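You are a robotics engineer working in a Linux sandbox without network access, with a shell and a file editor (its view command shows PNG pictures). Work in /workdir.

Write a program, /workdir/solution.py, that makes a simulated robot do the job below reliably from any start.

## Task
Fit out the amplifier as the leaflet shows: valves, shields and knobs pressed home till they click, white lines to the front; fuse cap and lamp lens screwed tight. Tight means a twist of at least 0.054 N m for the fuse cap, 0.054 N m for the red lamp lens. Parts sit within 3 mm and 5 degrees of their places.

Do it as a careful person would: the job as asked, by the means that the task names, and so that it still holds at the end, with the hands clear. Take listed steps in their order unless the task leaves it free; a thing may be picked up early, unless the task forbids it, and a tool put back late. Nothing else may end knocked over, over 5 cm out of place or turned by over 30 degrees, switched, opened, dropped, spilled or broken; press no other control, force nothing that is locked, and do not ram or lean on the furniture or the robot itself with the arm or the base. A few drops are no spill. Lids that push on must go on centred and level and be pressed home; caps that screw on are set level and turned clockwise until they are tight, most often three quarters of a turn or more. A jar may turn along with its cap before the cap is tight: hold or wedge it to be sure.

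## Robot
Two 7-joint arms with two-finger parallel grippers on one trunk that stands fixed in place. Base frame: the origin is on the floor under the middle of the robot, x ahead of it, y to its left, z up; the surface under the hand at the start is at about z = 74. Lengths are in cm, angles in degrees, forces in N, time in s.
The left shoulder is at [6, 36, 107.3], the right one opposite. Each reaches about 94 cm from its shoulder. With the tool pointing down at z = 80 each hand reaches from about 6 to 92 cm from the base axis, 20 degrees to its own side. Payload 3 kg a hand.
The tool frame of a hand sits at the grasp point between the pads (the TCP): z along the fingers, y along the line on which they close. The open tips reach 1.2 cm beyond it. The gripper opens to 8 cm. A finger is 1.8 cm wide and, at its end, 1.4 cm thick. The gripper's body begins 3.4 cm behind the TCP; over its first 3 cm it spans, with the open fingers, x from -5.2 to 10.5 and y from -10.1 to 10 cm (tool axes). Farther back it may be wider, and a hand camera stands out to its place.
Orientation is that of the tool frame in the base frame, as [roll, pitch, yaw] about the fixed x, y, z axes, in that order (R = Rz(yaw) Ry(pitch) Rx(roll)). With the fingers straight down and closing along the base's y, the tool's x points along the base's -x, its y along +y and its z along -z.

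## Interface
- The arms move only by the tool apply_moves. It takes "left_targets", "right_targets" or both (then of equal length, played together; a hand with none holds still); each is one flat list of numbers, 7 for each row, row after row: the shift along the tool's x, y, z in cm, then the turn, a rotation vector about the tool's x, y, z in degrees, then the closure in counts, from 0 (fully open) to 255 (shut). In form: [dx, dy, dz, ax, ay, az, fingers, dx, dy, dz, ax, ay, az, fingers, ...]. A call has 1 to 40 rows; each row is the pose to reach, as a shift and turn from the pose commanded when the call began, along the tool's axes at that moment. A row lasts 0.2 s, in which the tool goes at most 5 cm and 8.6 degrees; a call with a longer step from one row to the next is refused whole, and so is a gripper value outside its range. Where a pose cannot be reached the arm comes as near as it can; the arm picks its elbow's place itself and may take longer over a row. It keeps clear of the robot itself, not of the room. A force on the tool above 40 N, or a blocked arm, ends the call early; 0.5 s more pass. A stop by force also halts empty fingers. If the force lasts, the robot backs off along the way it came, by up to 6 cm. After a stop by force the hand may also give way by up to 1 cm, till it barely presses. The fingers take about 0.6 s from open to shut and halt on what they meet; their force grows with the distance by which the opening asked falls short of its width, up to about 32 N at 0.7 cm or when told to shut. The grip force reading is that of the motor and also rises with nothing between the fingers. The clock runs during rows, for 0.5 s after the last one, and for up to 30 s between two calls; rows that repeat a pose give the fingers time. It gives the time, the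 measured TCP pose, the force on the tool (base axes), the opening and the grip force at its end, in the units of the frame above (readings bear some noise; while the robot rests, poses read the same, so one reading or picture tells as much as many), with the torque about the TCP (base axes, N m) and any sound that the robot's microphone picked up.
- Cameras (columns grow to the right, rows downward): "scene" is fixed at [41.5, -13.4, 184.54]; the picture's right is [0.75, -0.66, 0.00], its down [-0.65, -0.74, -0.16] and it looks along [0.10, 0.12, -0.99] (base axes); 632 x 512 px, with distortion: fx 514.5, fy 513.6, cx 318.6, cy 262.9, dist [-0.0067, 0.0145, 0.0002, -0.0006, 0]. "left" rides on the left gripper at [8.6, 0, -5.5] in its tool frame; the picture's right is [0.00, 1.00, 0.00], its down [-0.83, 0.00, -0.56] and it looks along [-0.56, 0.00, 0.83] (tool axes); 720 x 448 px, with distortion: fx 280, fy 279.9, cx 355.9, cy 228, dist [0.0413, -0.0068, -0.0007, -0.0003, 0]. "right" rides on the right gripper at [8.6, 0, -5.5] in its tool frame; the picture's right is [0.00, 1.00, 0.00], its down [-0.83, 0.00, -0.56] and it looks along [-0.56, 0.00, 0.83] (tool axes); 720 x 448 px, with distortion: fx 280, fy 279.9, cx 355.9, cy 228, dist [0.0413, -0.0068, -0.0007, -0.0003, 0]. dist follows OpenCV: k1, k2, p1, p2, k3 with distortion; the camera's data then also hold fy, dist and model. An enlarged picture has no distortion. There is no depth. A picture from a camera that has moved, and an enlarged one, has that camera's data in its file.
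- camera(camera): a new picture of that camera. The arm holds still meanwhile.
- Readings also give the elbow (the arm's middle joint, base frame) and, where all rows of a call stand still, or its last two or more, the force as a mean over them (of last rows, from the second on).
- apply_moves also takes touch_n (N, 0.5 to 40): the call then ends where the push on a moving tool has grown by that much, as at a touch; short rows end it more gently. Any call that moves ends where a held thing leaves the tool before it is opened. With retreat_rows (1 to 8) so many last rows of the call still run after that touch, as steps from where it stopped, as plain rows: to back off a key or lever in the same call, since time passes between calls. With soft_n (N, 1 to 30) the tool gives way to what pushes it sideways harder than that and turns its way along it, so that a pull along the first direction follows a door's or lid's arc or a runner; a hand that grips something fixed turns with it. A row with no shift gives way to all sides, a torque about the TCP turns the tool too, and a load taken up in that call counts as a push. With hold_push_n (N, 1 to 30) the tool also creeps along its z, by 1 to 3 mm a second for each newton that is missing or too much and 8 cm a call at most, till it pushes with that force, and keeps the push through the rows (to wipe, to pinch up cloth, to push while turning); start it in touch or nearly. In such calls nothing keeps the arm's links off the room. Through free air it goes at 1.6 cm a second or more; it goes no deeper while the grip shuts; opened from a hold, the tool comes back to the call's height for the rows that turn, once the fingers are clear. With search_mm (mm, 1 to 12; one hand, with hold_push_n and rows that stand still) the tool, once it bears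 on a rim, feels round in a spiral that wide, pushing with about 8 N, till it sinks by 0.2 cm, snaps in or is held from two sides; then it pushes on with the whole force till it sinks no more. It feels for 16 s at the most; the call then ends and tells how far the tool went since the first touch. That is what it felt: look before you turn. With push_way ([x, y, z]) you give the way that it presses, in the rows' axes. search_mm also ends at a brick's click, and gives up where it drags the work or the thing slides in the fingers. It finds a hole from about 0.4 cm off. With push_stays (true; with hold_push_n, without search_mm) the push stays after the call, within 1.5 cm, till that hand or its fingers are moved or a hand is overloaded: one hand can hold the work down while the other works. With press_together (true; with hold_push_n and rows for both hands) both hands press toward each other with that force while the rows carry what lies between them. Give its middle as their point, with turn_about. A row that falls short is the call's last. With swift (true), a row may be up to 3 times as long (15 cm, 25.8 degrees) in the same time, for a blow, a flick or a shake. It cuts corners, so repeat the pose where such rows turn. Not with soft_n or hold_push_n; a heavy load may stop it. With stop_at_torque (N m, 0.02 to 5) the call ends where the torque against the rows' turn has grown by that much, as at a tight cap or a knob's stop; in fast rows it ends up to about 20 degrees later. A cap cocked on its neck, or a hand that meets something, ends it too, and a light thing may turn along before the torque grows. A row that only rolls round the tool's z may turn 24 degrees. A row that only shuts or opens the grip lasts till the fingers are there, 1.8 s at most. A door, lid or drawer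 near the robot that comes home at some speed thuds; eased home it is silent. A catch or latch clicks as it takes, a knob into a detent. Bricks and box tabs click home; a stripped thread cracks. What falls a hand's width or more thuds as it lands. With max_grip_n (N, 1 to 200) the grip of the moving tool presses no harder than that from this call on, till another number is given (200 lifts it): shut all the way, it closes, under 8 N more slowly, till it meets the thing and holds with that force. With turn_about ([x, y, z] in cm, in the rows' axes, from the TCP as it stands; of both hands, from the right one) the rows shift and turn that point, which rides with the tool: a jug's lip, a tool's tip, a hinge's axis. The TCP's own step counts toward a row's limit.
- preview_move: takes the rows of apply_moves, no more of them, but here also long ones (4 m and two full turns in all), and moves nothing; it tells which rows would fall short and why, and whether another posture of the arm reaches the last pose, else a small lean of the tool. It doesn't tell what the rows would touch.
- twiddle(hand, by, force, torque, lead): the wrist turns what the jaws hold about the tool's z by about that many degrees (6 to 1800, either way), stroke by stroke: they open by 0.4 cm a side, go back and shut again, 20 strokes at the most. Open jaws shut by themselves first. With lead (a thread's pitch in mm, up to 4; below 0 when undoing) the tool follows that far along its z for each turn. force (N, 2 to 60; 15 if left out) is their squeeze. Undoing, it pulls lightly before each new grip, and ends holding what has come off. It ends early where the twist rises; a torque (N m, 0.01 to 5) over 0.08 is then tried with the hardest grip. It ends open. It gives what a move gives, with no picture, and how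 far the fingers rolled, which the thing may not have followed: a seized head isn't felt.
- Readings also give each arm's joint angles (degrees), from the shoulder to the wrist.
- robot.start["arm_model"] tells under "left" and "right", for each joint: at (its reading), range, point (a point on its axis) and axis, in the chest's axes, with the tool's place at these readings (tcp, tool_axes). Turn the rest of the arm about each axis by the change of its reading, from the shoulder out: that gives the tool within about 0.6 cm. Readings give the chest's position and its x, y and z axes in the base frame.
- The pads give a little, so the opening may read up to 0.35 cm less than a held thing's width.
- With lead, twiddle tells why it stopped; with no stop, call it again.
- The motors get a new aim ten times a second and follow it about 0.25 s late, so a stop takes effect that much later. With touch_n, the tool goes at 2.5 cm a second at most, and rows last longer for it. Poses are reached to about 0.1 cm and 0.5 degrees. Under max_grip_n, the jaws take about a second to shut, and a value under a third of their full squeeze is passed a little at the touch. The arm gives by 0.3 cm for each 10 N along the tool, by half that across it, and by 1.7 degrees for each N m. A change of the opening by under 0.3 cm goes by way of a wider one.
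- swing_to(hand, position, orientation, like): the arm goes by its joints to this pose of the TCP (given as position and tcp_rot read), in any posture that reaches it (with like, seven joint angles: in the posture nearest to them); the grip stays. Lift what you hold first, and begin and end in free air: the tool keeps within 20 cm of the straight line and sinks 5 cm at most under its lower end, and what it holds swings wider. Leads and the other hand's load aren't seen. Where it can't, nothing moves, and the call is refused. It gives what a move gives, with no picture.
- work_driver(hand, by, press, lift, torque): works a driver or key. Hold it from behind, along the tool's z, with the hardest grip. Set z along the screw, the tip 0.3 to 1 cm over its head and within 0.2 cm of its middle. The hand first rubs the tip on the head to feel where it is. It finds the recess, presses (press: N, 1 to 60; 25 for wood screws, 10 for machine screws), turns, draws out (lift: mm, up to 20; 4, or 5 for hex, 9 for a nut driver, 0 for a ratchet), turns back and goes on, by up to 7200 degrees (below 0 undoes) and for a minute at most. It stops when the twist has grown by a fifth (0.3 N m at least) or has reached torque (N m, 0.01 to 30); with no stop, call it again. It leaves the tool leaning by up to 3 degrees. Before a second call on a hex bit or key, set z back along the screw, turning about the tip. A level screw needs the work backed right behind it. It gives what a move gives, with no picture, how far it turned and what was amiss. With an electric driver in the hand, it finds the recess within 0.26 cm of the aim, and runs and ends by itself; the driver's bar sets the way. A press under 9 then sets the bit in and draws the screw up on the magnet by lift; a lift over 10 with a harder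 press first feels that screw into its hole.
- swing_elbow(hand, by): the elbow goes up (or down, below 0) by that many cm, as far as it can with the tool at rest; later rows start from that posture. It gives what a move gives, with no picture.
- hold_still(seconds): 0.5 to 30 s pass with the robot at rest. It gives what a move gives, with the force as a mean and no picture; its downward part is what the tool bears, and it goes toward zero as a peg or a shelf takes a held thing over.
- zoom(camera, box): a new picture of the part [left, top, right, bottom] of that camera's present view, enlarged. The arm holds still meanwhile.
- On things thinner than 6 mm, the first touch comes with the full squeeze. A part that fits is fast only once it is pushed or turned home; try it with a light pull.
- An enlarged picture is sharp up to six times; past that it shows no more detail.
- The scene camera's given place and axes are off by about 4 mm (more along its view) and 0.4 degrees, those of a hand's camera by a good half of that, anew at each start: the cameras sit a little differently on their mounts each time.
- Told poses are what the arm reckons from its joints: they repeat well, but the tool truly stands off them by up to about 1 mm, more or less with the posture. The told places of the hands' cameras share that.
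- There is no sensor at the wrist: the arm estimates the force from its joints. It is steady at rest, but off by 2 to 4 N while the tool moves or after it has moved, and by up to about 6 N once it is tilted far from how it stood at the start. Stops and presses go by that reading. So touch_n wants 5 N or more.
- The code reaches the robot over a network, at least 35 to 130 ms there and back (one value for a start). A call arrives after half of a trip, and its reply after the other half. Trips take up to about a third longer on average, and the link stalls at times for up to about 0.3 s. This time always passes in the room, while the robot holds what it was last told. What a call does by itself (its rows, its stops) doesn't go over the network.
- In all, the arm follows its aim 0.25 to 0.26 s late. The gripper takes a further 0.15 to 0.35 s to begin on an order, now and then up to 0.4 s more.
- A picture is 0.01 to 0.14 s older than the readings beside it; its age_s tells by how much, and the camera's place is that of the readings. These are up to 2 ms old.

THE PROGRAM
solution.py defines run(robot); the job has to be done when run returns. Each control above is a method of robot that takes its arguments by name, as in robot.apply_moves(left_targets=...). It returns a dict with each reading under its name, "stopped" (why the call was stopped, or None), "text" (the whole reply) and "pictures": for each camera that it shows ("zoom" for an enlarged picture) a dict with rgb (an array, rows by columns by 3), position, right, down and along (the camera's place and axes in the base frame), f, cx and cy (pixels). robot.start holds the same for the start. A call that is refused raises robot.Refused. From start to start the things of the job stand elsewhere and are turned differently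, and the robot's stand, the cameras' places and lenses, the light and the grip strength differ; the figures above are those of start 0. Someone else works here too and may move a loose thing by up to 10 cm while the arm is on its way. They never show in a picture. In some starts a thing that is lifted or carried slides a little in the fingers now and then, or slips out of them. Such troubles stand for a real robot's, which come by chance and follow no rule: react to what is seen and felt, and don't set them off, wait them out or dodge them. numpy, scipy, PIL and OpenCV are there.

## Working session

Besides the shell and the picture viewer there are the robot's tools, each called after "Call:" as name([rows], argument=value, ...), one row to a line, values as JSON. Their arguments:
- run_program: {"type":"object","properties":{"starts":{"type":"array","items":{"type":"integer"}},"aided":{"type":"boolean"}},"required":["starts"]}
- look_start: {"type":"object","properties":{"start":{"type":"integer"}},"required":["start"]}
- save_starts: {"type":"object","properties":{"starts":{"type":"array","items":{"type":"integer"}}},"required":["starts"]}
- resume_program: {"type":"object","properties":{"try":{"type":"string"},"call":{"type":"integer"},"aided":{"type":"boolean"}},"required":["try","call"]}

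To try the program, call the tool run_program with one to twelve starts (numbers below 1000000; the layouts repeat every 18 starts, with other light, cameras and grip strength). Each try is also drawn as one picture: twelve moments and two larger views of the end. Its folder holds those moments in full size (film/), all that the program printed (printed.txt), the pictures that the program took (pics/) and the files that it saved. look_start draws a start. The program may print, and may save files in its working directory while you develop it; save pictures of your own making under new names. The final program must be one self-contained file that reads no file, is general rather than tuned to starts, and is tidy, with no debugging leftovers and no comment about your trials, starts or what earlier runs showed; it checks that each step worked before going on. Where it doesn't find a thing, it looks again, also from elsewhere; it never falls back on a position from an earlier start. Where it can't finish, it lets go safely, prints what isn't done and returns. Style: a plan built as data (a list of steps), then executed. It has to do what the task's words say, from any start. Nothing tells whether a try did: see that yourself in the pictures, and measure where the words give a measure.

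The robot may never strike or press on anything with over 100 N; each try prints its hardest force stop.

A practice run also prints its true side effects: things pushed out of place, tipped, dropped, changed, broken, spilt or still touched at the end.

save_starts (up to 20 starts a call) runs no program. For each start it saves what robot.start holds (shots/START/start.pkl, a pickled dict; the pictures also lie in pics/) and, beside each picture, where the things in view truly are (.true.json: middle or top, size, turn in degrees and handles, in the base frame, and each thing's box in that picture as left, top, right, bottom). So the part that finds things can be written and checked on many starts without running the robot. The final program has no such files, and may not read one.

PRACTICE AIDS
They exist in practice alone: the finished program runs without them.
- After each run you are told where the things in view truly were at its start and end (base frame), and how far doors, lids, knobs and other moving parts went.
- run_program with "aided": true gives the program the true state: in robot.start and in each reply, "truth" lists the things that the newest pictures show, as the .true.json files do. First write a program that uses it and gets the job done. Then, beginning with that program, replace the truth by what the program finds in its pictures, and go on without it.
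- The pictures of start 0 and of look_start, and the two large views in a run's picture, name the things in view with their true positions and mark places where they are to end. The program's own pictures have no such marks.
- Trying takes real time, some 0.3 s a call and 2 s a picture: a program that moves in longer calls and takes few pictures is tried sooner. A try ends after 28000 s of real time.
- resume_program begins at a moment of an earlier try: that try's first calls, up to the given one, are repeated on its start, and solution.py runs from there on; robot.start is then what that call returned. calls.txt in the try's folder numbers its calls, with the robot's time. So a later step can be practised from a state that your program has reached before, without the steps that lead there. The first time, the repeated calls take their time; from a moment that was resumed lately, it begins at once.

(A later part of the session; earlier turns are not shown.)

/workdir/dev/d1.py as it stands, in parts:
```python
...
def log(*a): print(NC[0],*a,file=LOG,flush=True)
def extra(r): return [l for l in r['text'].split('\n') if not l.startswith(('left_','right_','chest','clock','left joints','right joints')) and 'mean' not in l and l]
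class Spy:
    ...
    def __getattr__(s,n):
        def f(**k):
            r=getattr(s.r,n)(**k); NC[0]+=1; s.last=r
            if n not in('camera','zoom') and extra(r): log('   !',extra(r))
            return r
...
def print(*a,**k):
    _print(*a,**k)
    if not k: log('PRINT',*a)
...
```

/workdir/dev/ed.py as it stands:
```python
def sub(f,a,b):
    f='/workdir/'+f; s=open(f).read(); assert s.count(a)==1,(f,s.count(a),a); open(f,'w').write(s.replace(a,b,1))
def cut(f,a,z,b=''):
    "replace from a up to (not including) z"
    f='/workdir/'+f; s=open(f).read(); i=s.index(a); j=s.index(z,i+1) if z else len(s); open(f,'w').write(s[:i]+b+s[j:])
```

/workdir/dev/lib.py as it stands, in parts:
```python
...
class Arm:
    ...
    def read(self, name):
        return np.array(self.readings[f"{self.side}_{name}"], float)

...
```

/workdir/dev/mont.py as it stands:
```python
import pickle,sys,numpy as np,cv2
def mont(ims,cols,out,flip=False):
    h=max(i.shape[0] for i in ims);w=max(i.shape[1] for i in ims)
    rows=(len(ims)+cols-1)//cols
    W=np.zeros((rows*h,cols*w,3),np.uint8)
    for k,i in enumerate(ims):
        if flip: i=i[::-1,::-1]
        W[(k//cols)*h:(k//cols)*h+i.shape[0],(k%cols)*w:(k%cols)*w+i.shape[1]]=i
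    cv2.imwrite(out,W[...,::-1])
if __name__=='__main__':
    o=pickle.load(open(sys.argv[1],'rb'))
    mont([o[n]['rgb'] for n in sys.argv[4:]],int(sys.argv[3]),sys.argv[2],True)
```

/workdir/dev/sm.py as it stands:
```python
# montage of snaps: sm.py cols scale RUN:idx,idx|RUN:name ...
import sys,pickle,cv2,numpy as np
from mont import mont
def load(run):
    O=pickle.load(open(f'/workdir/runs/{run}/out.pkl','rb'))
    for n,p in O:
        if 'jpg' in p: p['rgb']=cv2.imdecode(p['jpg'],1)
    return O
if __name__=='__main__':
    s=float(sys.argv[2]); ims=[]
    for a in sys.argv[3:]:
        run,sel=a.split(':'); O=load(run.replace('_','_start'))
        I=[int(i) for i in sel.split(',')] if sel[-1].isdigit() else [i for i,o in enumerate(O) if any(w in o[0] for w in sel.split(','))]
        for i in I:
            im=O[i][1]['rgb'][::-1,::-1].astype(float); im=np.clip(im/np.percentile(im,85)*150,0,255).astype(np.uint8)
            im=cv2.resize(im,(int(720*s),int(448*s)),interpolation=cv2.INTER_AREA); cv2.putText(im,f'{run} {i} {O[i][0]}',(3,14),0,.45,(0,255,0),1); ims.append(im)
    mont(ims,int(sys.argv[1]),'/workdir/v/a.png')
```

```bash
cd /workdir && python3 - <<'EOF'
import sys; sys.path.insert(0,'dev')
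from ed import *
sub('dev/d1.py',"            r=getattr(s.r,n)(**k); NC[0]+=1","            if NC[0]>LIMIT[0]: raise SystemError('watchdog')\n            r=getattr(s.r,n)(**k); NC[0]+=1")
sub('dev/d1.py',"NC=[0]","NC=[0]; LIMIT=[2000]")
EOF
for s in 0 2 3 4 5 6 9 10 11 13; do echo "== $s"; grep -h "TROUBLE\|NOW\|PRINT\|pop\|thud\|crack\|40 N\|blocked\|reach" runs/022_start$s/log.txt | grep -v "^<\|^ " | cut -c1-150; done; sed -n '/step 9/,$p' runs/022_start8/log.txt | grep FETCH | head -4 | cut -c1-170
```

```text
== 0
69 PRINT step 0 preamp valve the left hand was held up (stopped in row 8 (left hand): the held thing lef
69 TROUBLE at [60.98 23.59 88.04] t=140 gap 0.0
98   NOW [61.7, 27.6, 76.8] yaw -18.0 tilt 91 was [60.58 24.39 75.1 ] 26.89153061577871
851 PRINT step 11 lamp lens it did not sit down on its thread
851 TROUBLE at [ 59.1  -10.52  82.04] t=1294 gap 1.69
880   NOW [59.1, -10.5, 81.4] yaw -154.0 tilt 0 was [ 43.74 -42.91  74.05] -14.05338349088005
952    ! ['heard: thud', 'stopped in row 11 (right hand): the held thing left the tool; the commanded pose is now the measured one']
952 PRINT step 13 knob the right hand was held up (stopped in row 11 (right hand): the held thing 
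952 TROUBLE at [53.43  2.23 87.87] t=1467 gap 0.0
980   NOW [52.8, 0.3, 74.8] yaw -169.0 tilt 0 was [ 45.72 -24.46  74.  ] 114.5
== 2
357 PRINT step 6 power valve the fingers did not close on the power valve
357 TROUBLE at [69.61 35.7  82.41] t=497 gap 0.0
386   NOW [72.2, 36.5, 79.5] yaw -71.0 tilt 0 was [69.61 35.73 74.4 ] 18.39909103817302
386   NOW [78.8, 38.7, 79.5] yaw -71.0 tilt 0 was [69.61 35.73 74.4 ] 18.39909103817302
811 PRINT step 11 lamp lens it did not sit down on its thread
811 TROUBLE at [59.17 -5.56 82.1 ] t=1163 gap 1.63
840   NOW [59.1, -5.5, 81.4] yaw 146.0 tilt 0 was [ 70.06 -25.89  74.  ] 0.0
891    ! ['heard: pop']
913    ! ['left hand out of reach, approached as far as the arm can: row 4 (row 4: the arm would meet the other arm; short by 1.7 cm and 0.0 degrees)'
913 PRINT step 13 knob the left hand was held up (out of reach)
913 TROUBLE at [ 55.11 -21.85  85.28] t=1335 gap 1.96
918    ! ['left hand out of reach, approached as far as the arm can: row 1 (row 1: the arm would meet the other arm; short by 1.6 cm and 0.0 degrees)'
== 3
243 PRINT step 3 shield it did not click
243 TROUBLE at [70.46 18.13 86.27] t=348 gap 2.83
273   NOW [70.4, 18.0, 82.8] yaw -55.0 tilt 0 was [ 85.45 -32.56  74.  ] 0.0
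309 PRINT step 4 shield it did not click
309 TROUBLE at [70.45 12.69 86.21] t=466 gap 2.82
339   NOW [70.4, 12.6, 82.8] yaw 42.0 tilt 0 was [ 81.75 -26.86  74.  ] 0.0
339   NOW [70.4, 18.0, 82.8] yaw -55.0 tilt 0 was [ 81.75 -26.86  74.  ] 0.0
376 PRINT step 5 shield it did not click
376 TROUBLE at [70.52  7.33 86.29] t=586 gap 2.89
406   NOW [70.4, 7.2, 82.8] yaw -30.0 tilt 0 was [ 84.71 -16.81  74.  ] 0.0
406   NOW [70.4, 12.6, 82.8] yaw 42.0 tilt 0 was [ 84.71 -16.81  74.  ] 0.0
406   NOW [70.4, 18.0, 82.8] yaw -55.0 tilt 0 was [ 84.71 -16.81  74.  ] 0.0
812 PRINT step 11 lamp lens it did not sit down on its thread
812 TROUBLE at [64.09 -5.44 82.08] t=1252 gap 1.61
841   NOW [64.1, -5.5, 81.4] yaw -122.0 tilt 0 was [ 79.98 -20.62  74.  ] 0.0
961    ! ['right hand out of reach, approached as far as the arm can: row 33 (row 33: joint 1 at its end (1 is at the shoulder); short by 2.4 cm and 0
961 PRINT step 14 knob the right hand was held up (out of reach)
961 TROUBLE at [60.32  5.74 87.93] t=1495 gap 1.93
963    ! ['heard: thud']
966    ! ['right hand out of reach, approached as far as the arm can: row 3 (row 3: joint 1 at its end (1 is at the shoulder); short by 0.8 cm and 0.0
== 4
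548 PRINT step 10 fuse cap the fuse cap is not where it was seen
548 TROUBLE at [ 64.45 -23.46  79.19] t=751 gap 8.0
576   NOW [82.8, -44.7, 75.0] yaw 24.0 tilt 0 was [ 64.85 -23.3   74.  ] 0.0
611 PRINT step 10 fuse cap it did not sit down on its thread
611 TROUBLE at [ 64.14 -20.12  84.49] t=853 gap 1.73
616    ! ['heard: thud', 'stops so far: 1, the hardest at 43 N']
640   NOW [61.3, -20.0, 75.0] yaw -179.0 tilt 180 was [ 82.9  -44.56  74.  ] 0.0
697 PRINT step 11 lamp lens it came off its thread
697 TROUBLE at [ 64.12 -15.41  82.4 ] t=980 gap 0.0
724    ! ['the left forearm leant on something, up to 15 N', 'stops so far: 2, the hardest at 43 N', 'stopped in row 22 (left hand): the arm was block
== 5
242 PRINT step 3 shield it did not click
242 TROUBLE at [65.62 18.02 86.13] t=344 gap 2.86
272   NOW [65.4, 18.0, 82.8] yaw 95.0 tilt 0 was [ 72.05 -24.95  74.  ] 0.0
1226    ! ['right hand out of reach, approached as far as the arm can: row 32 (row 32: joint 1 at its end (1 is at the shoulder); short by 1.7 cm and 
1226 PRINT step 14 knob the right hand was held up (out of reach)
1226 TROUBLE at [57.37  7.07 87.94] t=1755 gap 1.94
1239    ! ['right hand out of reach, approached as far as the arm can: row 10 (row 10: joint 1 at its end (1 is at the shoulder); short by 0.5 cm and 
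== 6
1306    ! ['heard: pop']
1315    ! ['stops so far: 1, the hardest at 40 N', 'stopped in row 5 (right hand): the force on the tool passed its limit at 40 N (the readings are fr
1315 PRINT step 16 knob the hand met something on its way down to the knob
1315 TROUBLE at [ 59.13 -25.17  76.22] t=1847 gap 2.98
1316    ! ['stops so far: 1, the hardest at 40 N']
1317    ! ['stops so far: 1, the hardest at 40 N']
1319    ! ['stops so far: 1, the hardest at 40 N']
1320    ! ['stops so far: 1, the hardest at 40 N']
1321    ! ['stops so far: 1, the hardest at 40 N']
1323    ! ['stops so far: 1, the hardest at 40 N']
1324    ! ['stops so far: 1, the hardest at 40 N']
1326    ! ['stops so far: 1, the hardest at 40 N']
1327    ! ['stops so far: 1, the hardest at 40 N']
1329    ! ['stops so far: 1, the hardest at 40 N']
1330    ! ['stops so far: 1, the hardest at 40 N']
1332    ! ['stops so far: 1, the hardest at 40 N']
1333    ! ['stops so far: 1, the hardest at 40 N']
1334    ! ['stops so far: 1, the hardest at 40 N']
1336    ! ['stops so far: 1, the hardest at 40 N']
1337    ! ['stops so far: 1, the hardest at 40 N']
1339    ! ['stops so far: 1, the hardest at 40 N']
1340    ! ['stops so far: 1, the hardest at 40 N']
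1342    ! ['stops so far: 1, the hardest at 40 N']
1343   NOW [59.0, -25.3, 74.8] yaw -111.0 tilt 0 was [ 59.08 -25.18  74.  ] -25.00000000000001
1344    ! ['stops so far: 1, the hardest at 40 N']
1345    ! ['stops so far: 1, the hardest at 40 N']
1347    ! ['stops so far: 1, the hardest at 40 N']
1348    ! ['stops so far: 1, the hardest at 40 N']
1349    ! ['stops so far: 1, the hardest at 40 N']
1350    ! ['stops so far: 1, the hardest at 40 N']
1351    ! ['stops so far: 1, the hardest at 40 N']
1352    ! ['stops so far: 1, the hardest at 40 N']
1353    ! ['stops so far: 1, the hardest at 40 N']
1354    ! ['stops so far: 1, the hardest at 40 N']
1355    ! ['stops so far: 1, the hardest at 40 N']
1356    ! ['stops so far: 1, the hardest at 40 N']
1357    ! ['stops so far: 1, the hardest at 40 N']
1358    ! ['stops so far: 1, the hardest at 40 N']
1360    ! ['stops so far: 1, the hardest at 40 N']
1361    ! ['stops so far: 1, the hardest at 40 N']
1362    ! ['stops so far: 1, the hardest at 40 N']
1363    ! ['stops so far: 1, the hardest at 40 N']
1364    ! ['stops so far: 1, the hardest at 40 N']
1365    ! ['stops so far: 1, the hardest at 40 N']
1366    ! ['stops so far: 1, the hardest at 40 N']
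1367    ! ['stops so far: 1, the hardest at 40 N']
1368    ! ['stops so far: 1, the hardest at 40 N']
1369    ! ['stops so far: 1, the hardest at 40 N']
1370    ! ['stops so far: 1, the hardest at 40 N']
1371    ! ['stops so far: 1, the hardest at 40 N']
1372    ! ['stops so far: 1, the hardest at 40 N']
1374    ! ['stops so far: 1, the hardest at 40 N']
1375    ! ['stops so far: 1, the hardest at 40 N']
1377    ! ['stops so far: 1, the hardest at 40 N']
1378    ! ['stops so far: 1, the hardest at 40 N']
1379    ! ['stops so far: 1, the hardest at 40 N']
1380    ! ['stops so far: 1, the hardest at 40 N']
1381    ! ['stops so far: 1, the hardest at 40 N']
1382    ! ['stops so far: 1, the hardest at 40 N']
1383    ! ['stops so far: 1, the hardest at 40 N']
1384    ! ['stops so far: 1, the hardest at 40 N']
1385    ! ['stops so far: 1, the hardest at 40 N']
1386    ! ['stops so far: 1, the hardest at 40 N']
1387    ! ['stops so far: 1, the hardest at 40 N']
1388    ! ['stops so far: 1, the hardest at 40 N']
1390    ! ['stops so far: 1, the hardest at 40 N']
1391    ! ['stops so far: 1, the hardest at 40 N']
1392    ! ['stops so far: 1, the hardest at 40 N']
1393    ! ['stops so far: 1, the hardest at 40 N']
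1394    ! ['stops so far: 1, the hardest at 40 N']
1395    ! ['stops so far: 1, the hardest at 40 N']
1396    ! ['stops so far: 1, the hardest at 40 N']
1397    ! ['stops so far: 1, the hardest at 40 N']
1398    ! ['stops so far: 1, the hardest at 40 N']
1399    ! ['stops so far: 1, the hardest at 40 N']
1401    ! ['stops so far: 1, the hardest at 40 N']
1402    ! ['stops so far: 1, the hardest at 40 N']
1403    ! ['stops so far: 1, the hardest at 40 N']
1404    ! ['stops so far: 1, the hardest at 40 N']
1405    ! ['stops so far: 1, the hardest at 40 N']
1406    ! ['stops so far: 1, the hardest at 40 N']
1407    ! ['stops so far: 1, the hardest at 40 N']
1408    ! ['stops so far: 1, the hardest at 40 N']
1409    ! ['stops so far: 1, the hardest at 40 N']
1410    ! ['stops so far: 1, the hardest at 40 N']
1411    ! ['stops so far: 1, the hardest at 40 N']
1412    ! ['heard: snap', 'stops so far: 1, the hardest at 40 N']
1413    ! ['stops so far: 1, the hardest at 40 N']
1414    ! ['stops so far: 1, the hardest at 40 N']
1415    ! ['stops so far: 1, the hardest at 40 N']
1416    ! ['stops so far: 1, the hardest at 40 N']
1418    ! ['stops so far: 1, the hardest at 40 N']
== 9
397 PRINT step 7 power valve it slipped out of the fingers
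397 TROUBLE at [75.74 40.63 85.41] t=545 gap 2.64
426   NOW [75.8, 40.3, 79.5] yaw -135.0 tilt 0 was [75.76 40.6  74.4 ] -28.42525876276748
756 PRINT step 11 lamp lens it did not sit down on its thread
756 TROUBLE at [59.09 -0.46 82.04] t=1104 gap 1.6
786   NOW [59.1, -0.5, 81.4] yaw -82.0 tilt 0 was [ 45.77 -24.19  74.  ] 0.0
== 10
757 PRINT step 11 lamp lens it did not sit down on its thread
757 TROUBLE at [64.12 -5.48 82.05] t=1129 gap 1.71
786   NOW [64.1, -5.5, 81.4] yaw 162.0 tilt 0 was [ 80.28 -23.63  74.  ] 0.0
834 PRINT step 12 knob it did not click
834 TROUBLE at [64.09 18.05 81.56] t=1258 gap 1.92
864   NOW [64.1, 18.0, 80.7] yaw -70.0 tilt 0 was [ 69.15 -33.44  74.  ] -30.75
1060    ! ['heard: pop']
== 11
258    ! ['heard: thud', 'stopped in row 30 (right hand): the held thing left the tool; the commanded pose is now the measured one']
258 PRINT step 4 shield the right hand was held up (stopped in row 30 (right hand): the held thing 
258 TROUBLE at [53.71 -0.97 95.82] t=373 gap 0.0
286   NOW [40.7, -4.2, 76.9] yaw 39.0 tilt 180 was [ 87.24 -18.38  74.  ] 0.0
349 PRINT step 6 power valve the fingers did not close on the power valve
349 TROUBLE at [62.71 33.69 82.41] t=525 gap 0.0
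378   NOW [65.1, 32.2, 79.5] yaw -121.0 tilt 0 was [62.72 33.65 74.4 ] -30.720720211600476
378   NOW [71.1, 28.6, 79.5] yaw -121.0 tilt 0 was [62.72 33.65 74.4 ] -30.720720211600476
381 PRINT step 6 power valve the rack is not where it was seen
381 TROUBLE at [62.72 33.75 87.44] t=596 gap 3.95
410   NOW [65.1, 32.2, 79.5] yaw -121.0 tilt 0 was [62.72 33.65 74.4 ] -30.720720211600476
410   NOW [71.1, 28.6, 79.5] yaw -121.0 tilt 0 was [62.72 33.65 74.4 ] -30.720720211600476
413 PRINT step 7 power valve the rack is not where it was seen
413 TROUBLE at [62.78 33.66 87.6 ] t=665 gap 3.95
425    ! ['right hand out of reach, approached as far as the arm can: row 11 (row 11: joint 1 at its end (1 is at the shoulder); short by 0.6 cm and 4
== 13
484 PRINT step 9 fuse the rack is not where it was seen
484 TROUBLE at [58.05 17.04 80.46] t=637 gap 1.51
512   NOW [57.9, 17.0, 75.9] yaw -82.0 tilt 0 was [57.97 17.03 74.3 ] 8.42991766930803
515 PRINT step 9 fuse the rack is not where it was seen
515 TROUBLE at [57.86 17.19 80.76] t=709 gap 1.46
543   NOW [57.9, 17.0, 75.9] yaw -82.0 tilt 0 was [57.97 17.03 74.3 ] 8.42991766930803
817 PRINT step 11 lamp lens it did not sit down on its thread
817 TROUBLE at [ 59.23 -15.43  82.03] t=1204 gap 1.71
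850 PRINT step 12 knob the knob is not where it was seen
850 TROUBLE at [ 58.01 -34.12  78.47] t=1281 gap 3.05
861    ! ['right hand out of reach, approached as far as the arm can: row 11 (row 11: joint 1 at its end (1 is at the shoulder); short by 0.7 cm and 5
534 FETCH fuse cap right m1.8 [ 87.95 -27.05  74.  ] turn 0 yaw 185>0 lean -35 roll 0 open 2.7 -> [ 44.19 -33.13  74.04] t=761
566 FETCH fuse cap right m2.2 [ 44.19 -33.13  74.04] turn 0 yaw 0>0 lean -5 roll 0 open 2.7 -> [ 44.15 -22.13  74.04] t=831
588 FETCH fuse cap right m2.3 [ 44.15 -22.13  74.04] turn 0 yaw 0>0 lean 0 roll 0 open 2.7 -> [ 49.19 -33.11  74.04] t=869
618 FETCH fuse cap right m2.3 [ 49.19 -33.11  74.04] turn 0 yaw 0>0 lean 0 roll 0 open 2.7 -> [ 44.15 -22.13  74.04] t=913
```

```bash
cd /workdir && cat > dev/st.py <<'EOF'
import re,sys,glob,numpy as np
for f in sorted(glob.glob(f'/workdir/runs/{sys.argv[1]}_start*/log.txt')):
    s=f.split('start')[1].split('/')[0]; k=0
    for blk in open(f).read().split('FETCH')[1:26]:
        k+=1; L={m[0]:(np.array(m[1].split(),float),float(m[2]),float(m[3]),m[4]) for m in re.findall(r'T (lift|hover) inhand \[(.*?)\] dyaw (\S+) tilt (\d+) \| vs \[(.*?)\]',blk)}
        if not L: continue
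        a,b=L.get('lift'),L.get('hover')
        if any(v[2]>2 or abs(v[0][0])>.22 for v in L.values()) or (a and b and (abs(a[0]-b[0]).max()>.2 or abs((a[1]-b[1]+180)%360-180)>2)):
            print(s,k,blk.split(' m')[0],'lean',re.search(r'lean (\S+)',blk)[1],*['%s %s %g %g'%(n,v[0],v[1],v[2]) for n,v in L.items()],re.findall(r'push (\w+)',blk))
EOF
python3 dev/st.py 022
```

```text
0 11  fuse cap right lean 32 lift [ 0.07 -0.1  -1.05] -55 4 ['False']
10 13  knob right lean -20 lift [-0.08 -0.04 -0.84] 160 0 hover [-0.06 -0.04 -0.84] -179 0 ['False']
10 17  knob right lean 10 lift [-0.04 -0.08 -1.08] -39 3 ['False']
2 6  shield right lean 0 lift [-0.12  0.15 -1.89] -21 0 hover [-0.26  0.04 -1.93] -20 0 ['True']
3 5  shield right lean -20 lift [-0.02  0.   -2.25] -103 0 hover [-0.14 -0.03 -2.21] -92 0 ['False']
3 14  knob left lean 0 lift [-0.2  -0.01 -0.61] -180 0 hover [-0.21  0.02 -0.82] -180 0 ['True']
4 4  shield right lean 10 lift [-0.23 -0.06 -2.1 ] -63 0 hover [-0.2 -0.1 -2.1] -62 0 ['True']
5 10  fuse left lean -5 lift [-0.05  0.   -1.63] -10 1 hover [-0.06 -0.03 -1.78] -13 0 ['False']
6 6  shield right lean 15 lift [-0.04  0.08 -2.07] 8 0 hover [-0.02  0.   -2.11] 5 0 ['True']
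6 7  power valve left lean 0 lift [-0.24 -0.04 -2.86] 0 0 hover [-0.26 -0.02 -2.87] -0 0 ['True']
6 16  knob right lean 10 lift [-0.    0.01 -0.72] 1 1 hover [-0.02 -0.05 -0.98] 0 0 ['True']
9 4  shield right lean -30 lift [-0.07  0.02 -2.29] -113 0 hover [-0.12  0.04 -2.25] -118 0 ['True']
9 9  rectifier left lean 0 lift [ 0.09 -0.01 -2.13] 25 1 hover [ 0.08 -0.04 -2.48] 24 0 ['True']
9 10  fuse left lean 0 lift [-0.06 -0.01 -1.51] 1 1 hover [-0.03 -0.01 -1.5 ] 24 0 ['False']
9 11  fuse cap right lean -5 lift [-0.05  0.01 -0.7 ] 158 0 hover [ 0.02  0.02 -0.74] 133 0 ['False']
```

```bash
cd /workdir && sed -i "s/'left joints','right joints'/'left joints','right joints','stops so far'/" dev/d1.py; sh(){ echo "== $1"; awk -v a=$2 -v b=$3 '$1>=a && $1<=b' runs/022_start$1/log.txt | grep -v "\['stops so far[^,]*, the hardest at .. N'\]" | cut -c1-${4:-210}; }; sh 3 226 243; sh 5 225 242; sh 4 576 616; sh 4 660 697; sh 8 455 503 | tail -6; sh 6 1296 1315 260; sh 2 885 893; sh 9 385 397
```

```text
== 3
232   T hover inhand [-0.11 -0.01 -2.25] dyaw 175 tilt 1 | vs [0.06 0.14] foot 11.5 turn 35
243   push False 1.22[-1 -1 4] 1.22[-1 -1 7] 1.22[-1 -1 8] 1.20[-1 0 11] end 1.20
243 PRINT step 3 shield it did not click
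243 TROUBLE at [70.46 18.13 86.27] t=348 gap 2.83
== 5
232   T hover inhand [-0.01 -0.02 -2.11] dyaw -32 tilt 1 | vs [-0.04  0.01] foot 11.4 turn -177
242   push False 1.25[0 -2 4] 1.25[-1 -3 7] 1.24[-1 -3 9] 1.23[1 -4 11] end 1.23
242 PRINT step 3 shield it did not click
242 TROUBLE at [65.62 18.02 86.13] t=344 gap 2.86
== 4
576   NOW [82.8, -44.7, 75.0] yaw 24.0 tilt 0 was [ 64.85 -23.3   74.  ] 0.0
576 PARTS nob[ 56.  -28.4]/-8 nob[ 66.4 -38.6]/18 nob[ 74.4 -35.9]/-6 nob[ 78.6 -34.1]/-38 nob[ 52.7 -35.9]/19 cap[ 82.2 -43.8]/0 ens[ 53.8 -23.4]/0
576 FETCH fuse cap right m2.1 [ 82.25 -43.85  74.  ] turn 0 yaw -0>40 lean 15 roll 0 open 2.7 -> [ 64.11 -20.12  81.27] t=805
591   gap 1.73 35.5 [-19.4  30.2   3.6]
592   T lift inhand [-0.07 -0.13 -0.79] dyaw 114 tilt 0 | vs [-0.1  -0.14] foot 3.0 turn 114
603   T hover inhand [-0.13 -0.02 -0.77] dyaw 114 tilt 0 | vs [-0.11 -0.18] foot 9.3 turn 154
611   push False 1.90[0 0 -0]* 1.69[-0 -0 0]* 1.58[1 1 0]* 1.49[1 0 0]* 1.46[1 -0 4]* 1.42[0 -1 6]* end 1.42
611 PRINT step 10 fuse cap it did not sit down on its thread
611 TROUBLE at [ 64.14 -20.12  84.49] t=853 gap 1.73
616    ! ['heard: thud', 'stops so far: 1, the hardest at 43 N']
== 4
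663   gap 1.69 35.0 [-61.   10.8 108.8]
690   push False 1.35[0 -0 0]* 1.21[-0 -1 1]* 1.04[-0 -0 0]* 0.91[-0 1 1]* 0.73[-0 -0 -1]* 0.59[-0 -0 -1]* 0.44[1 0 -1]* 0.33[1 1 -2]* 0.32[0 0 2]* 0.32[-1 0 4]* 0.31[-1 0 6]* end 0.31
692   tq 0.03 0.06 z 0.02 [-0.1 -0.1  6. ] 1.69 yaw -25 lean 20 [-23.8  16.5]
697 PRINT step 11 lamp lens it came off its thread
697 TROUBLE at [ 64.12 -15.41  82.4 ] t=980 gap 0.0
478   gap 0.55 11.5 [-3.2 34.5 31.6]
479   T lift inhand [-0.1   0.   -1.59] dyaw -31 tilt 0 | vs [-0.09 -0.03] foot 3.3 turn -1
490   T hover inhand [-0.11 -0.06 -1.6 ] dyaw -30 tilt 0 | vs [0.12 0.07] foot 8.2 turn 165
496   push False 1.07[-1 -0 7] end 1.07
496 PRINT step 9 fuse it did not go into its holder
496 TROUBLE at [59.22 -5.34 85.09] t=685 gap 0.55
== 6
1304    ! ['heard: snap']
1305   push True 0.34[-4 -1 2] 0.01[-1 -1 4] -0.07[-5 -4 7]* -0.07[-6 -4 10] end -0.07
1306    ! ['heard: pop']
1309   T after inhand [ 0.03  0.02 -3.82] dyaw 165 tilt 0 | vs [-0.01 -0.03] foot 5.9 turn 0
1309 FETCH knob right m2.3 [ 59.15 -25.25  74.  ] turn -15 yaw 40>55 lean 0 roll 0 open 3.0 -> [ 72.03 -31.97  74.02] t=1826
1315    ! ['stops so far: 1, the hardest at 40 N', 'stopped in row 5 (right hand): the force on the tool passed its limit at 40 N (the readings are from after the stop); the commanded pose is now the measured one']
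1315 PRINT step 16 knob the hand met something on its way down to the knob
1315 TROUBLE at [ 59.13 -25.17  76.22] t=1847 gap 2.98
== 2
888    ! ['heard: snap']
889   push True 0.91[-1 -1 4] 0.26[-4 -0 1] 0.00[-6 -4 6]* -0.01[-6 -3 6] end -0.01
891    ! ['heard: pop']
893   T after inhand [ 0.06 -0.06 -3.75] dyaw 165 tilt 0 | vs [-0.15  0.05] foot 5.9 turn 0
893 FETCH knob left m1.1 [ 55.1  -21.95  74.  ] turn 0 yaw -145>-145 lean -40 roll 0 open 3.0 -> [59.12 13.34 79.91] t=1293
== 9
397 PRINT step 7 power valve it slipped out of the fingers
397 TROUBLE at [75.74 40.63 85.41] t=545 gap 2.64
```

```bash
cd /workdir && for s in 5 6 7; do echo == $s; sed -n '/FETCH fuse cap/,/FETCH knob/p' runs/022_start$s/log.txt | grep "FETCH\|tq\|push" | awk '/tq/{printf "%s/%s ",$3,$4; l=$0; next}{if(l)print "\n   last:",l; l=""; print substr($0,1,150)}'; done; tail -3 runs/022_start3/calls.txt | cut -c1-200; grep -h " gap " runs/022_start3/log.txt | tail -6
```

```text
== 5
556 FETCH fuse cap right m2.1 [ 71.15 -15.8   74.  ] turn 0 yaw 85>40 lean 15 roll 0 open 2.7 -> [ 59.14 -10.18  81.21] t=772
599   push False 0.41[4 4 1] 0.40[2 2 6] end 0.40
0.11/0.17 0.21/0.24 0.17/0.15 0.05/0.09 0.15/0.06 0.12/0.16 0.10/0.07 0.15/0.16 0.10/0.17 0.04/0.08 0.19/0.09 0.11/0.10 0.12/0.04 0.21/0.10 0.14/0.05 -0.03/-0.07 
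   last: 731   tq -0.03 -0.07 z -0.11 [-2.3  3.6  1.1] 1.69 yaw -25 lean 15 [ 5.9 19.6]
735 FETCH lamp lens right m1.5 [ 73.4 -31.7  74. ] turn 0 yaw -0>10 lean 20 roll 0 open 2.6 -> [59.16 -5.48 80.31] t=1077
772   push False 0.12[-1 -0 8] end 0.12
0.26/0.18 0.14/0.13 0.04/0.06 0.13/0.14 0.15/0.15 0.24/0.12 0.12/0.16 0.05/0.10 -0.02/-0.02 0.12/0.14 -0.01/0.00 0.04/0.07 0.01/0.02 0.03/0.14 0.11/0.09 -0.04/-0.03 0.07/0.08 0.11/0.04 0.18/0.18 -0.13/-0.12 0.15/0.13 0.22/0.15 0.05/0.05 0.21/0.21 0.21/0.22 0.05/0.13 0.09/0.13 0.19/0.22 0.12/0.12 0.07/0.08 -0.04/-0.08 0.30/0.26 0.30/0.28 0.11/0.12 0.32/0.33 0.21/0.18 0.20/0.16 
   last: 1116   tq 0.20 0.16 z 0.15 [-0.8 -3.   1.3] 1.7 yaw -25 lean 20 [32.8 22.7]
1121 FETCH knob left m2.3 [46.55 -8.15 74.  ] turn -51 yaw -221>-170 lean 0 roll 0 open 3.0 -> [59.1  17.99 79.91] t=1584
== 6
532 FETCH fuse cap right m2.1 [ 54.65 -32.6   74.  ] turn 0 yaw -30>40 lean 15 roll 0 open 2.7 -> [ 59.11 -15.17  81.23] t=696
575   push False 0.34[4 1 4] 0.33[4 1 6] end 0.33
0.20/0.21 -0.12/-0.09 -0.06/-0.01 0.05/0.06 0.16/0.17 0.06/0.02 0.13/0.12 0.17/0.17 0.22/0.21 0.06/0.07 0.09/0.08 0.10/0.07 0.26/0.15 0.30/0.29 0.23/0.19 0.32/0.18 
   last: 715   tq 0.32 0.18 z 0.22 [ 0.6 -0.6  3.5] 1.73 yaw -25 lean 15 [-24.   18.2]
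719 FETCH lamp lens right m0.1 [80.45 -5.6  74.  ] turn 0 yaw -8>95 lean 3 roll -1 open 8.0 -> [ 44.02 -42.95  74.02] t=1011
757   push False -0.03[-2 1 6] end -0.03
0.03/0.03 
   last: 758   tq 0.03 0.03 z 0.02 [-1.9  0.2  7.6] 1.57 yaw 95 lean 3 [12.6  6.5]
762 FETCH lamp lens right m1.5 [ 44.02 -42.95  74.02] turn 103 yaw 103>10 lean 20 roll 0 open 2.6 -> [ 59.11 -10.47  80.33] t=1093
802   push False 0.14[-1 0 4] 0.14[-2 -0 8] end 0.14
-0.01/-0.13 0.11/0.11 0.14/0.13 0.06/0.02 0.03/0.09 0.06/0.04 0.22/0.20 0.24/0.06 0.07/0.06 0.13/0.14 0.05/0.04 0.05/0.12 0.11/0.09 0.09/0.08 0.14/0.13 0.06/0.12 -0.07/-0.07 0.05/0.08 0.00/-0.05 0.15/0.17 -0.13/-0.09 0.16/0.20 0.07/0.03 0.07/0.04 0.13/0.18 0.17/0.15 0.06/0.07 0.25/0.27 0.06/0.15 0.17/0.14 0.04/-0.04 0.01/0.01 0.30/0.26 0.22/0.19 0.03/-0.03 0.20/0.15 0.15/0.16 
   last: 1125   tq 0.15 0.16 z 0.24 [ 0.1 -2.3  3. ] 1.69 yaw -25 lean 20 [33.2 17.8]
1129 FETCH knob right m2.3 [ 47.6 -18.5  74. ] turn 20 yaw -25>-45 lean 0 roll 0 open 3.0 -> [59.11 13.03 79.93] t=1588
== 7
525 FETCH fuse cap right m2.1 [ 82.7 -31.1  74. ] turn 0 yaw -0>45 lean 15 roll 0 open 2.7 -> [ 59.17 -15.25  81.16] t=669
568   push False 0.39[-2 -1 5] 0.39[-3 -1 8] end 0.39
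0.10/0.17 0.04/-0.05 0.06/0.10 -0.06/0.01 -0.17/0.00 -0.00/-0.03 0.15/0.12 0.05/0.04 0.03/0.03 -0.10/-0.04 0.00/0.16 -0.07/-0.04 0.16/0.15 0.28/0.18 0.04/0.01 0.04/0.06 
   last: 712   tq 0.04 0.06 z 0.06 [-2.5  1.5  1.7] 1.74 yaw -24 lean 15 [-15.6  16.5]
716 FETCH lamp lens right m1.5 [ 70.55 -36.8   74.  ] turn 0 yaw 0>10 lean 20 roll 0 open 2.6 -> [ 59.13 -10.55  80.26] t=980
756   push False 0.10[-3 4 4] 0.10[-3 3 6] end 0.10
0.12/0.09 0.05/0.03 0.08/0.07 -0.10/-0.08 -0.03/-0.01 -0.02/-0.03 0.03/-0.07 -0.04/-0.06 -0.02/-0.03 -0.15/-0.09 0.16/0.04 -0.01/0.01 -0.07/-0.08 0.06/0.01 -0.04/-0.11 0.00/0.02 0.01/-0.02 -0.02/0.04 -0.06/0.00 -0.04/-0.09 -0.09/-0.12 0.05/-0.00 0.02/-0.06 0.16/0.07 0.01/-0.01 0.03/0.02 0.04/0.09 -0.01/-0.00 -0.06/-0.09 -0.00/-0.00 0.03/0.01 0.10/0.10 0.00/-0.05 0.08/0.06 0.16/0.10 0.04/0.02 0.16/0.17 
   last: 1105   tq 0.16 0.17 z 0.26 [ 0.9 -1.6  1.3] 1.69 yaw -25 lean 20 [18.4 15.1]
1109 FETCH knob right m2.3 [ 54.65 -33.8   74.  ] turn -19 yaw -64>-45 lean 0 roll 0 open 3.0 -> [58.96 12.95 79.86] t=1484
964 1498.2 s apply_moves
965 1498.3 s camera
966 1499.5 s apply_moves
791   gap 1.66 41.3 [ 38.2  33.5 -71.8]
812 TROUBLE at [64.09 -5.44 82.08] t=1252 gap 1.61
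866   gap 1.96 40.3 [ -28.6   49.1 -131.9]
912   gap 1.93 40.9 [ -28.2   52.5 -123.1]
959   gap 1.93 41.3 [ -62.3   60.6 -111.4]
961 TROUBLE at [60.32  5.74 87.93] t=1495 gap 1.93
```

```bash
cd /workdir && python3 - <<'EOF'
import pickle
s=pickle.load(open('shots/3/start.pkl','rb'))
m=s['arm_model']
print({k:type(v) for k,v in m.items()})
r=m['right']
print(r if not isinstance(r,dict) else '\n'.join(f'{k}: {v}' if k!='joints' else '\n'.join(map(str,v)) for k,v in r.items()))
print([j['range'] for j in m['left']['joints']])
EOF
grep -h "reach" runs/022_start{3,11,13}/log.txt | grep "!" | cut -c1-330; awk '$1>=1343' runs/022_start6/log.txt | grep "FETCH\| gap" | cut -c1-150;  grep " gap " runs/022_start6/log.txt | tail -8 | cut -c1-60; cd dev; python3 - <<'EOF'
import pickle
for s in (4,6,9,13):
    O=pickle.load(open(f'/workdir/runs/022_start{s}/out.pkl','rb')); print(s,[(i,o[0]) for i,o in enumerate(O) if 'lost' in o[0]])
EOF
```

```text
{'left': <class 'dict'>, 'right': <class 'dict'>}
at: [13.45, 1.91, 4.67, 121.56, -0.18, 56.47, 18.19]
range: [[-164.0, 164.0], [-99.0, 99.0], [-164.0, 164.0], [6.0, 174.0], [-164.0, 164.0], [-33.0, 179.0], [-209.0, 119.0]]
point: [[6.0, -36.0, 0.0], [6.0, -36.0, 0.0], [7.02, -35.76, 31.58], [14.86, -33.19, 31.31], [49.62, -21.78, 17.02], [49.62, -21.78, 17.02], [57.99, -19.03, 6.33]]
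axis: [[0.0, 0.0, 1.0], [-0.2326, 0.9726, 0.0], [0.0324, 0.0077, 0.9994], [-0.3109, 0.9504, 0.0027], [0.7924, 0.2608, -0.5514], [-0.3126, 0.9499, 0.0], [0.0011, 0.0004, -1.0]]
slides: [False, False, False, False, False, False, False]
tcp: [58.0, -19.02, -3.67]
tool_axes: [[-1.0, -0.0004, -0.0011], [-0.0004, 1.0, 0.0004], [0.0011, 0.0004, -1.0]]
961    ! ['right hand out of reach, approached as far as the arm can: row 33 (row 33: joint 1 at its end (1 is at the shoulder); short by 2.4 cm and 0.0 degrees)']
966    ! ['right hand out of reach, approached as far as the arm can: row 3 (row 3: joint 1 at its end (1 is at the shoulder); short by 0.8 cm and 0.0 degrees)']
425    ! ['right hand out of reach, approached as far as the arm can: row 11 (row 11: joint 1 at its end (1 is at the shoulder); short by 0.6 cm and 4.0 degrees)']
861    ! ['right hand out of reach, approached as far as the arm can: row 11 (row 11: joint 1 at its end (1 is at the shoulder); short by 0.7 cm and 5.0 degrees)']
1343 FETCH knob right m2.3 [ 59.   -25.25  74.  ] turn -19 yaw 41>60 lean 0 roll 0 open 3.0 -> [ 72.03 -31.97  74.02] t=1899
1358   gap 1.96 34.0 [-58.1  39.8  14.7]
1373 FETCH knob right m1.9 [ 72.03 -31.97  74.02] turn -0 yaw -0>-0 lean 15 roll 0 open 3.0 -> [59.11 -5.77 79.93] t=1944
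1388   gap 1.91 33.6 [-71.   33.4  42.7]
777   gap 1.63 33.6 [  32.6   28.5 -148.1]
1144   gap 1.93 34.0 [49.1 23.5 16.5]
1188   gap 1.92 33.8 [  19.5   14.5 -188.7]
1233   gap 1.92 34.1 [ 35.9  42.4 -98.5]
1278   gap 1.99 34.8 [  20.6   11.9 -167.3]
1315 TROUBLE at [ 59.13 -25.17  76.22] t=1847 gap 2.98
1358   gap 1.96 34.0 [-58.1  39.8  14.7]
1388   gap 1.91 33.6 [-71.   33.4  42.7]
4 [(60, 'lost 551'), (72, 'lost 615'), (88, 'lost 700')]
6 [(87, 'lost 1318')]
9 [(49, 'lost 400'), (77, 'lost 760')]
13 [(57, 'lost 487'), (67, 'lost 518'), (86, 'lost 821'), (96, 'lost 853')]Traceback (most recent call last):
  File "<stdin>", line 7, in <module>
KeyError: 'joints'
```

```bash
cd /workdir/dev && python3 sm.py 3 0.58 022_6:86,87 022_13:56 022_4:71,72,88 022_0:close | head; grep -n "^131[0-6] " ../runs/022_start6/calls.txt
```

```text
1310:1310 1841.5 s apply_moves
1311:1311 1843.0 s apply_moves
1312:1312 1844.1 s hold_still
1313:1313 1844.2 s zoom
1314:1314 1845.6 s apply_moves
1315:1315 1847.0 s apply_moves
1316:1316 1847.8 s apply_moves
```

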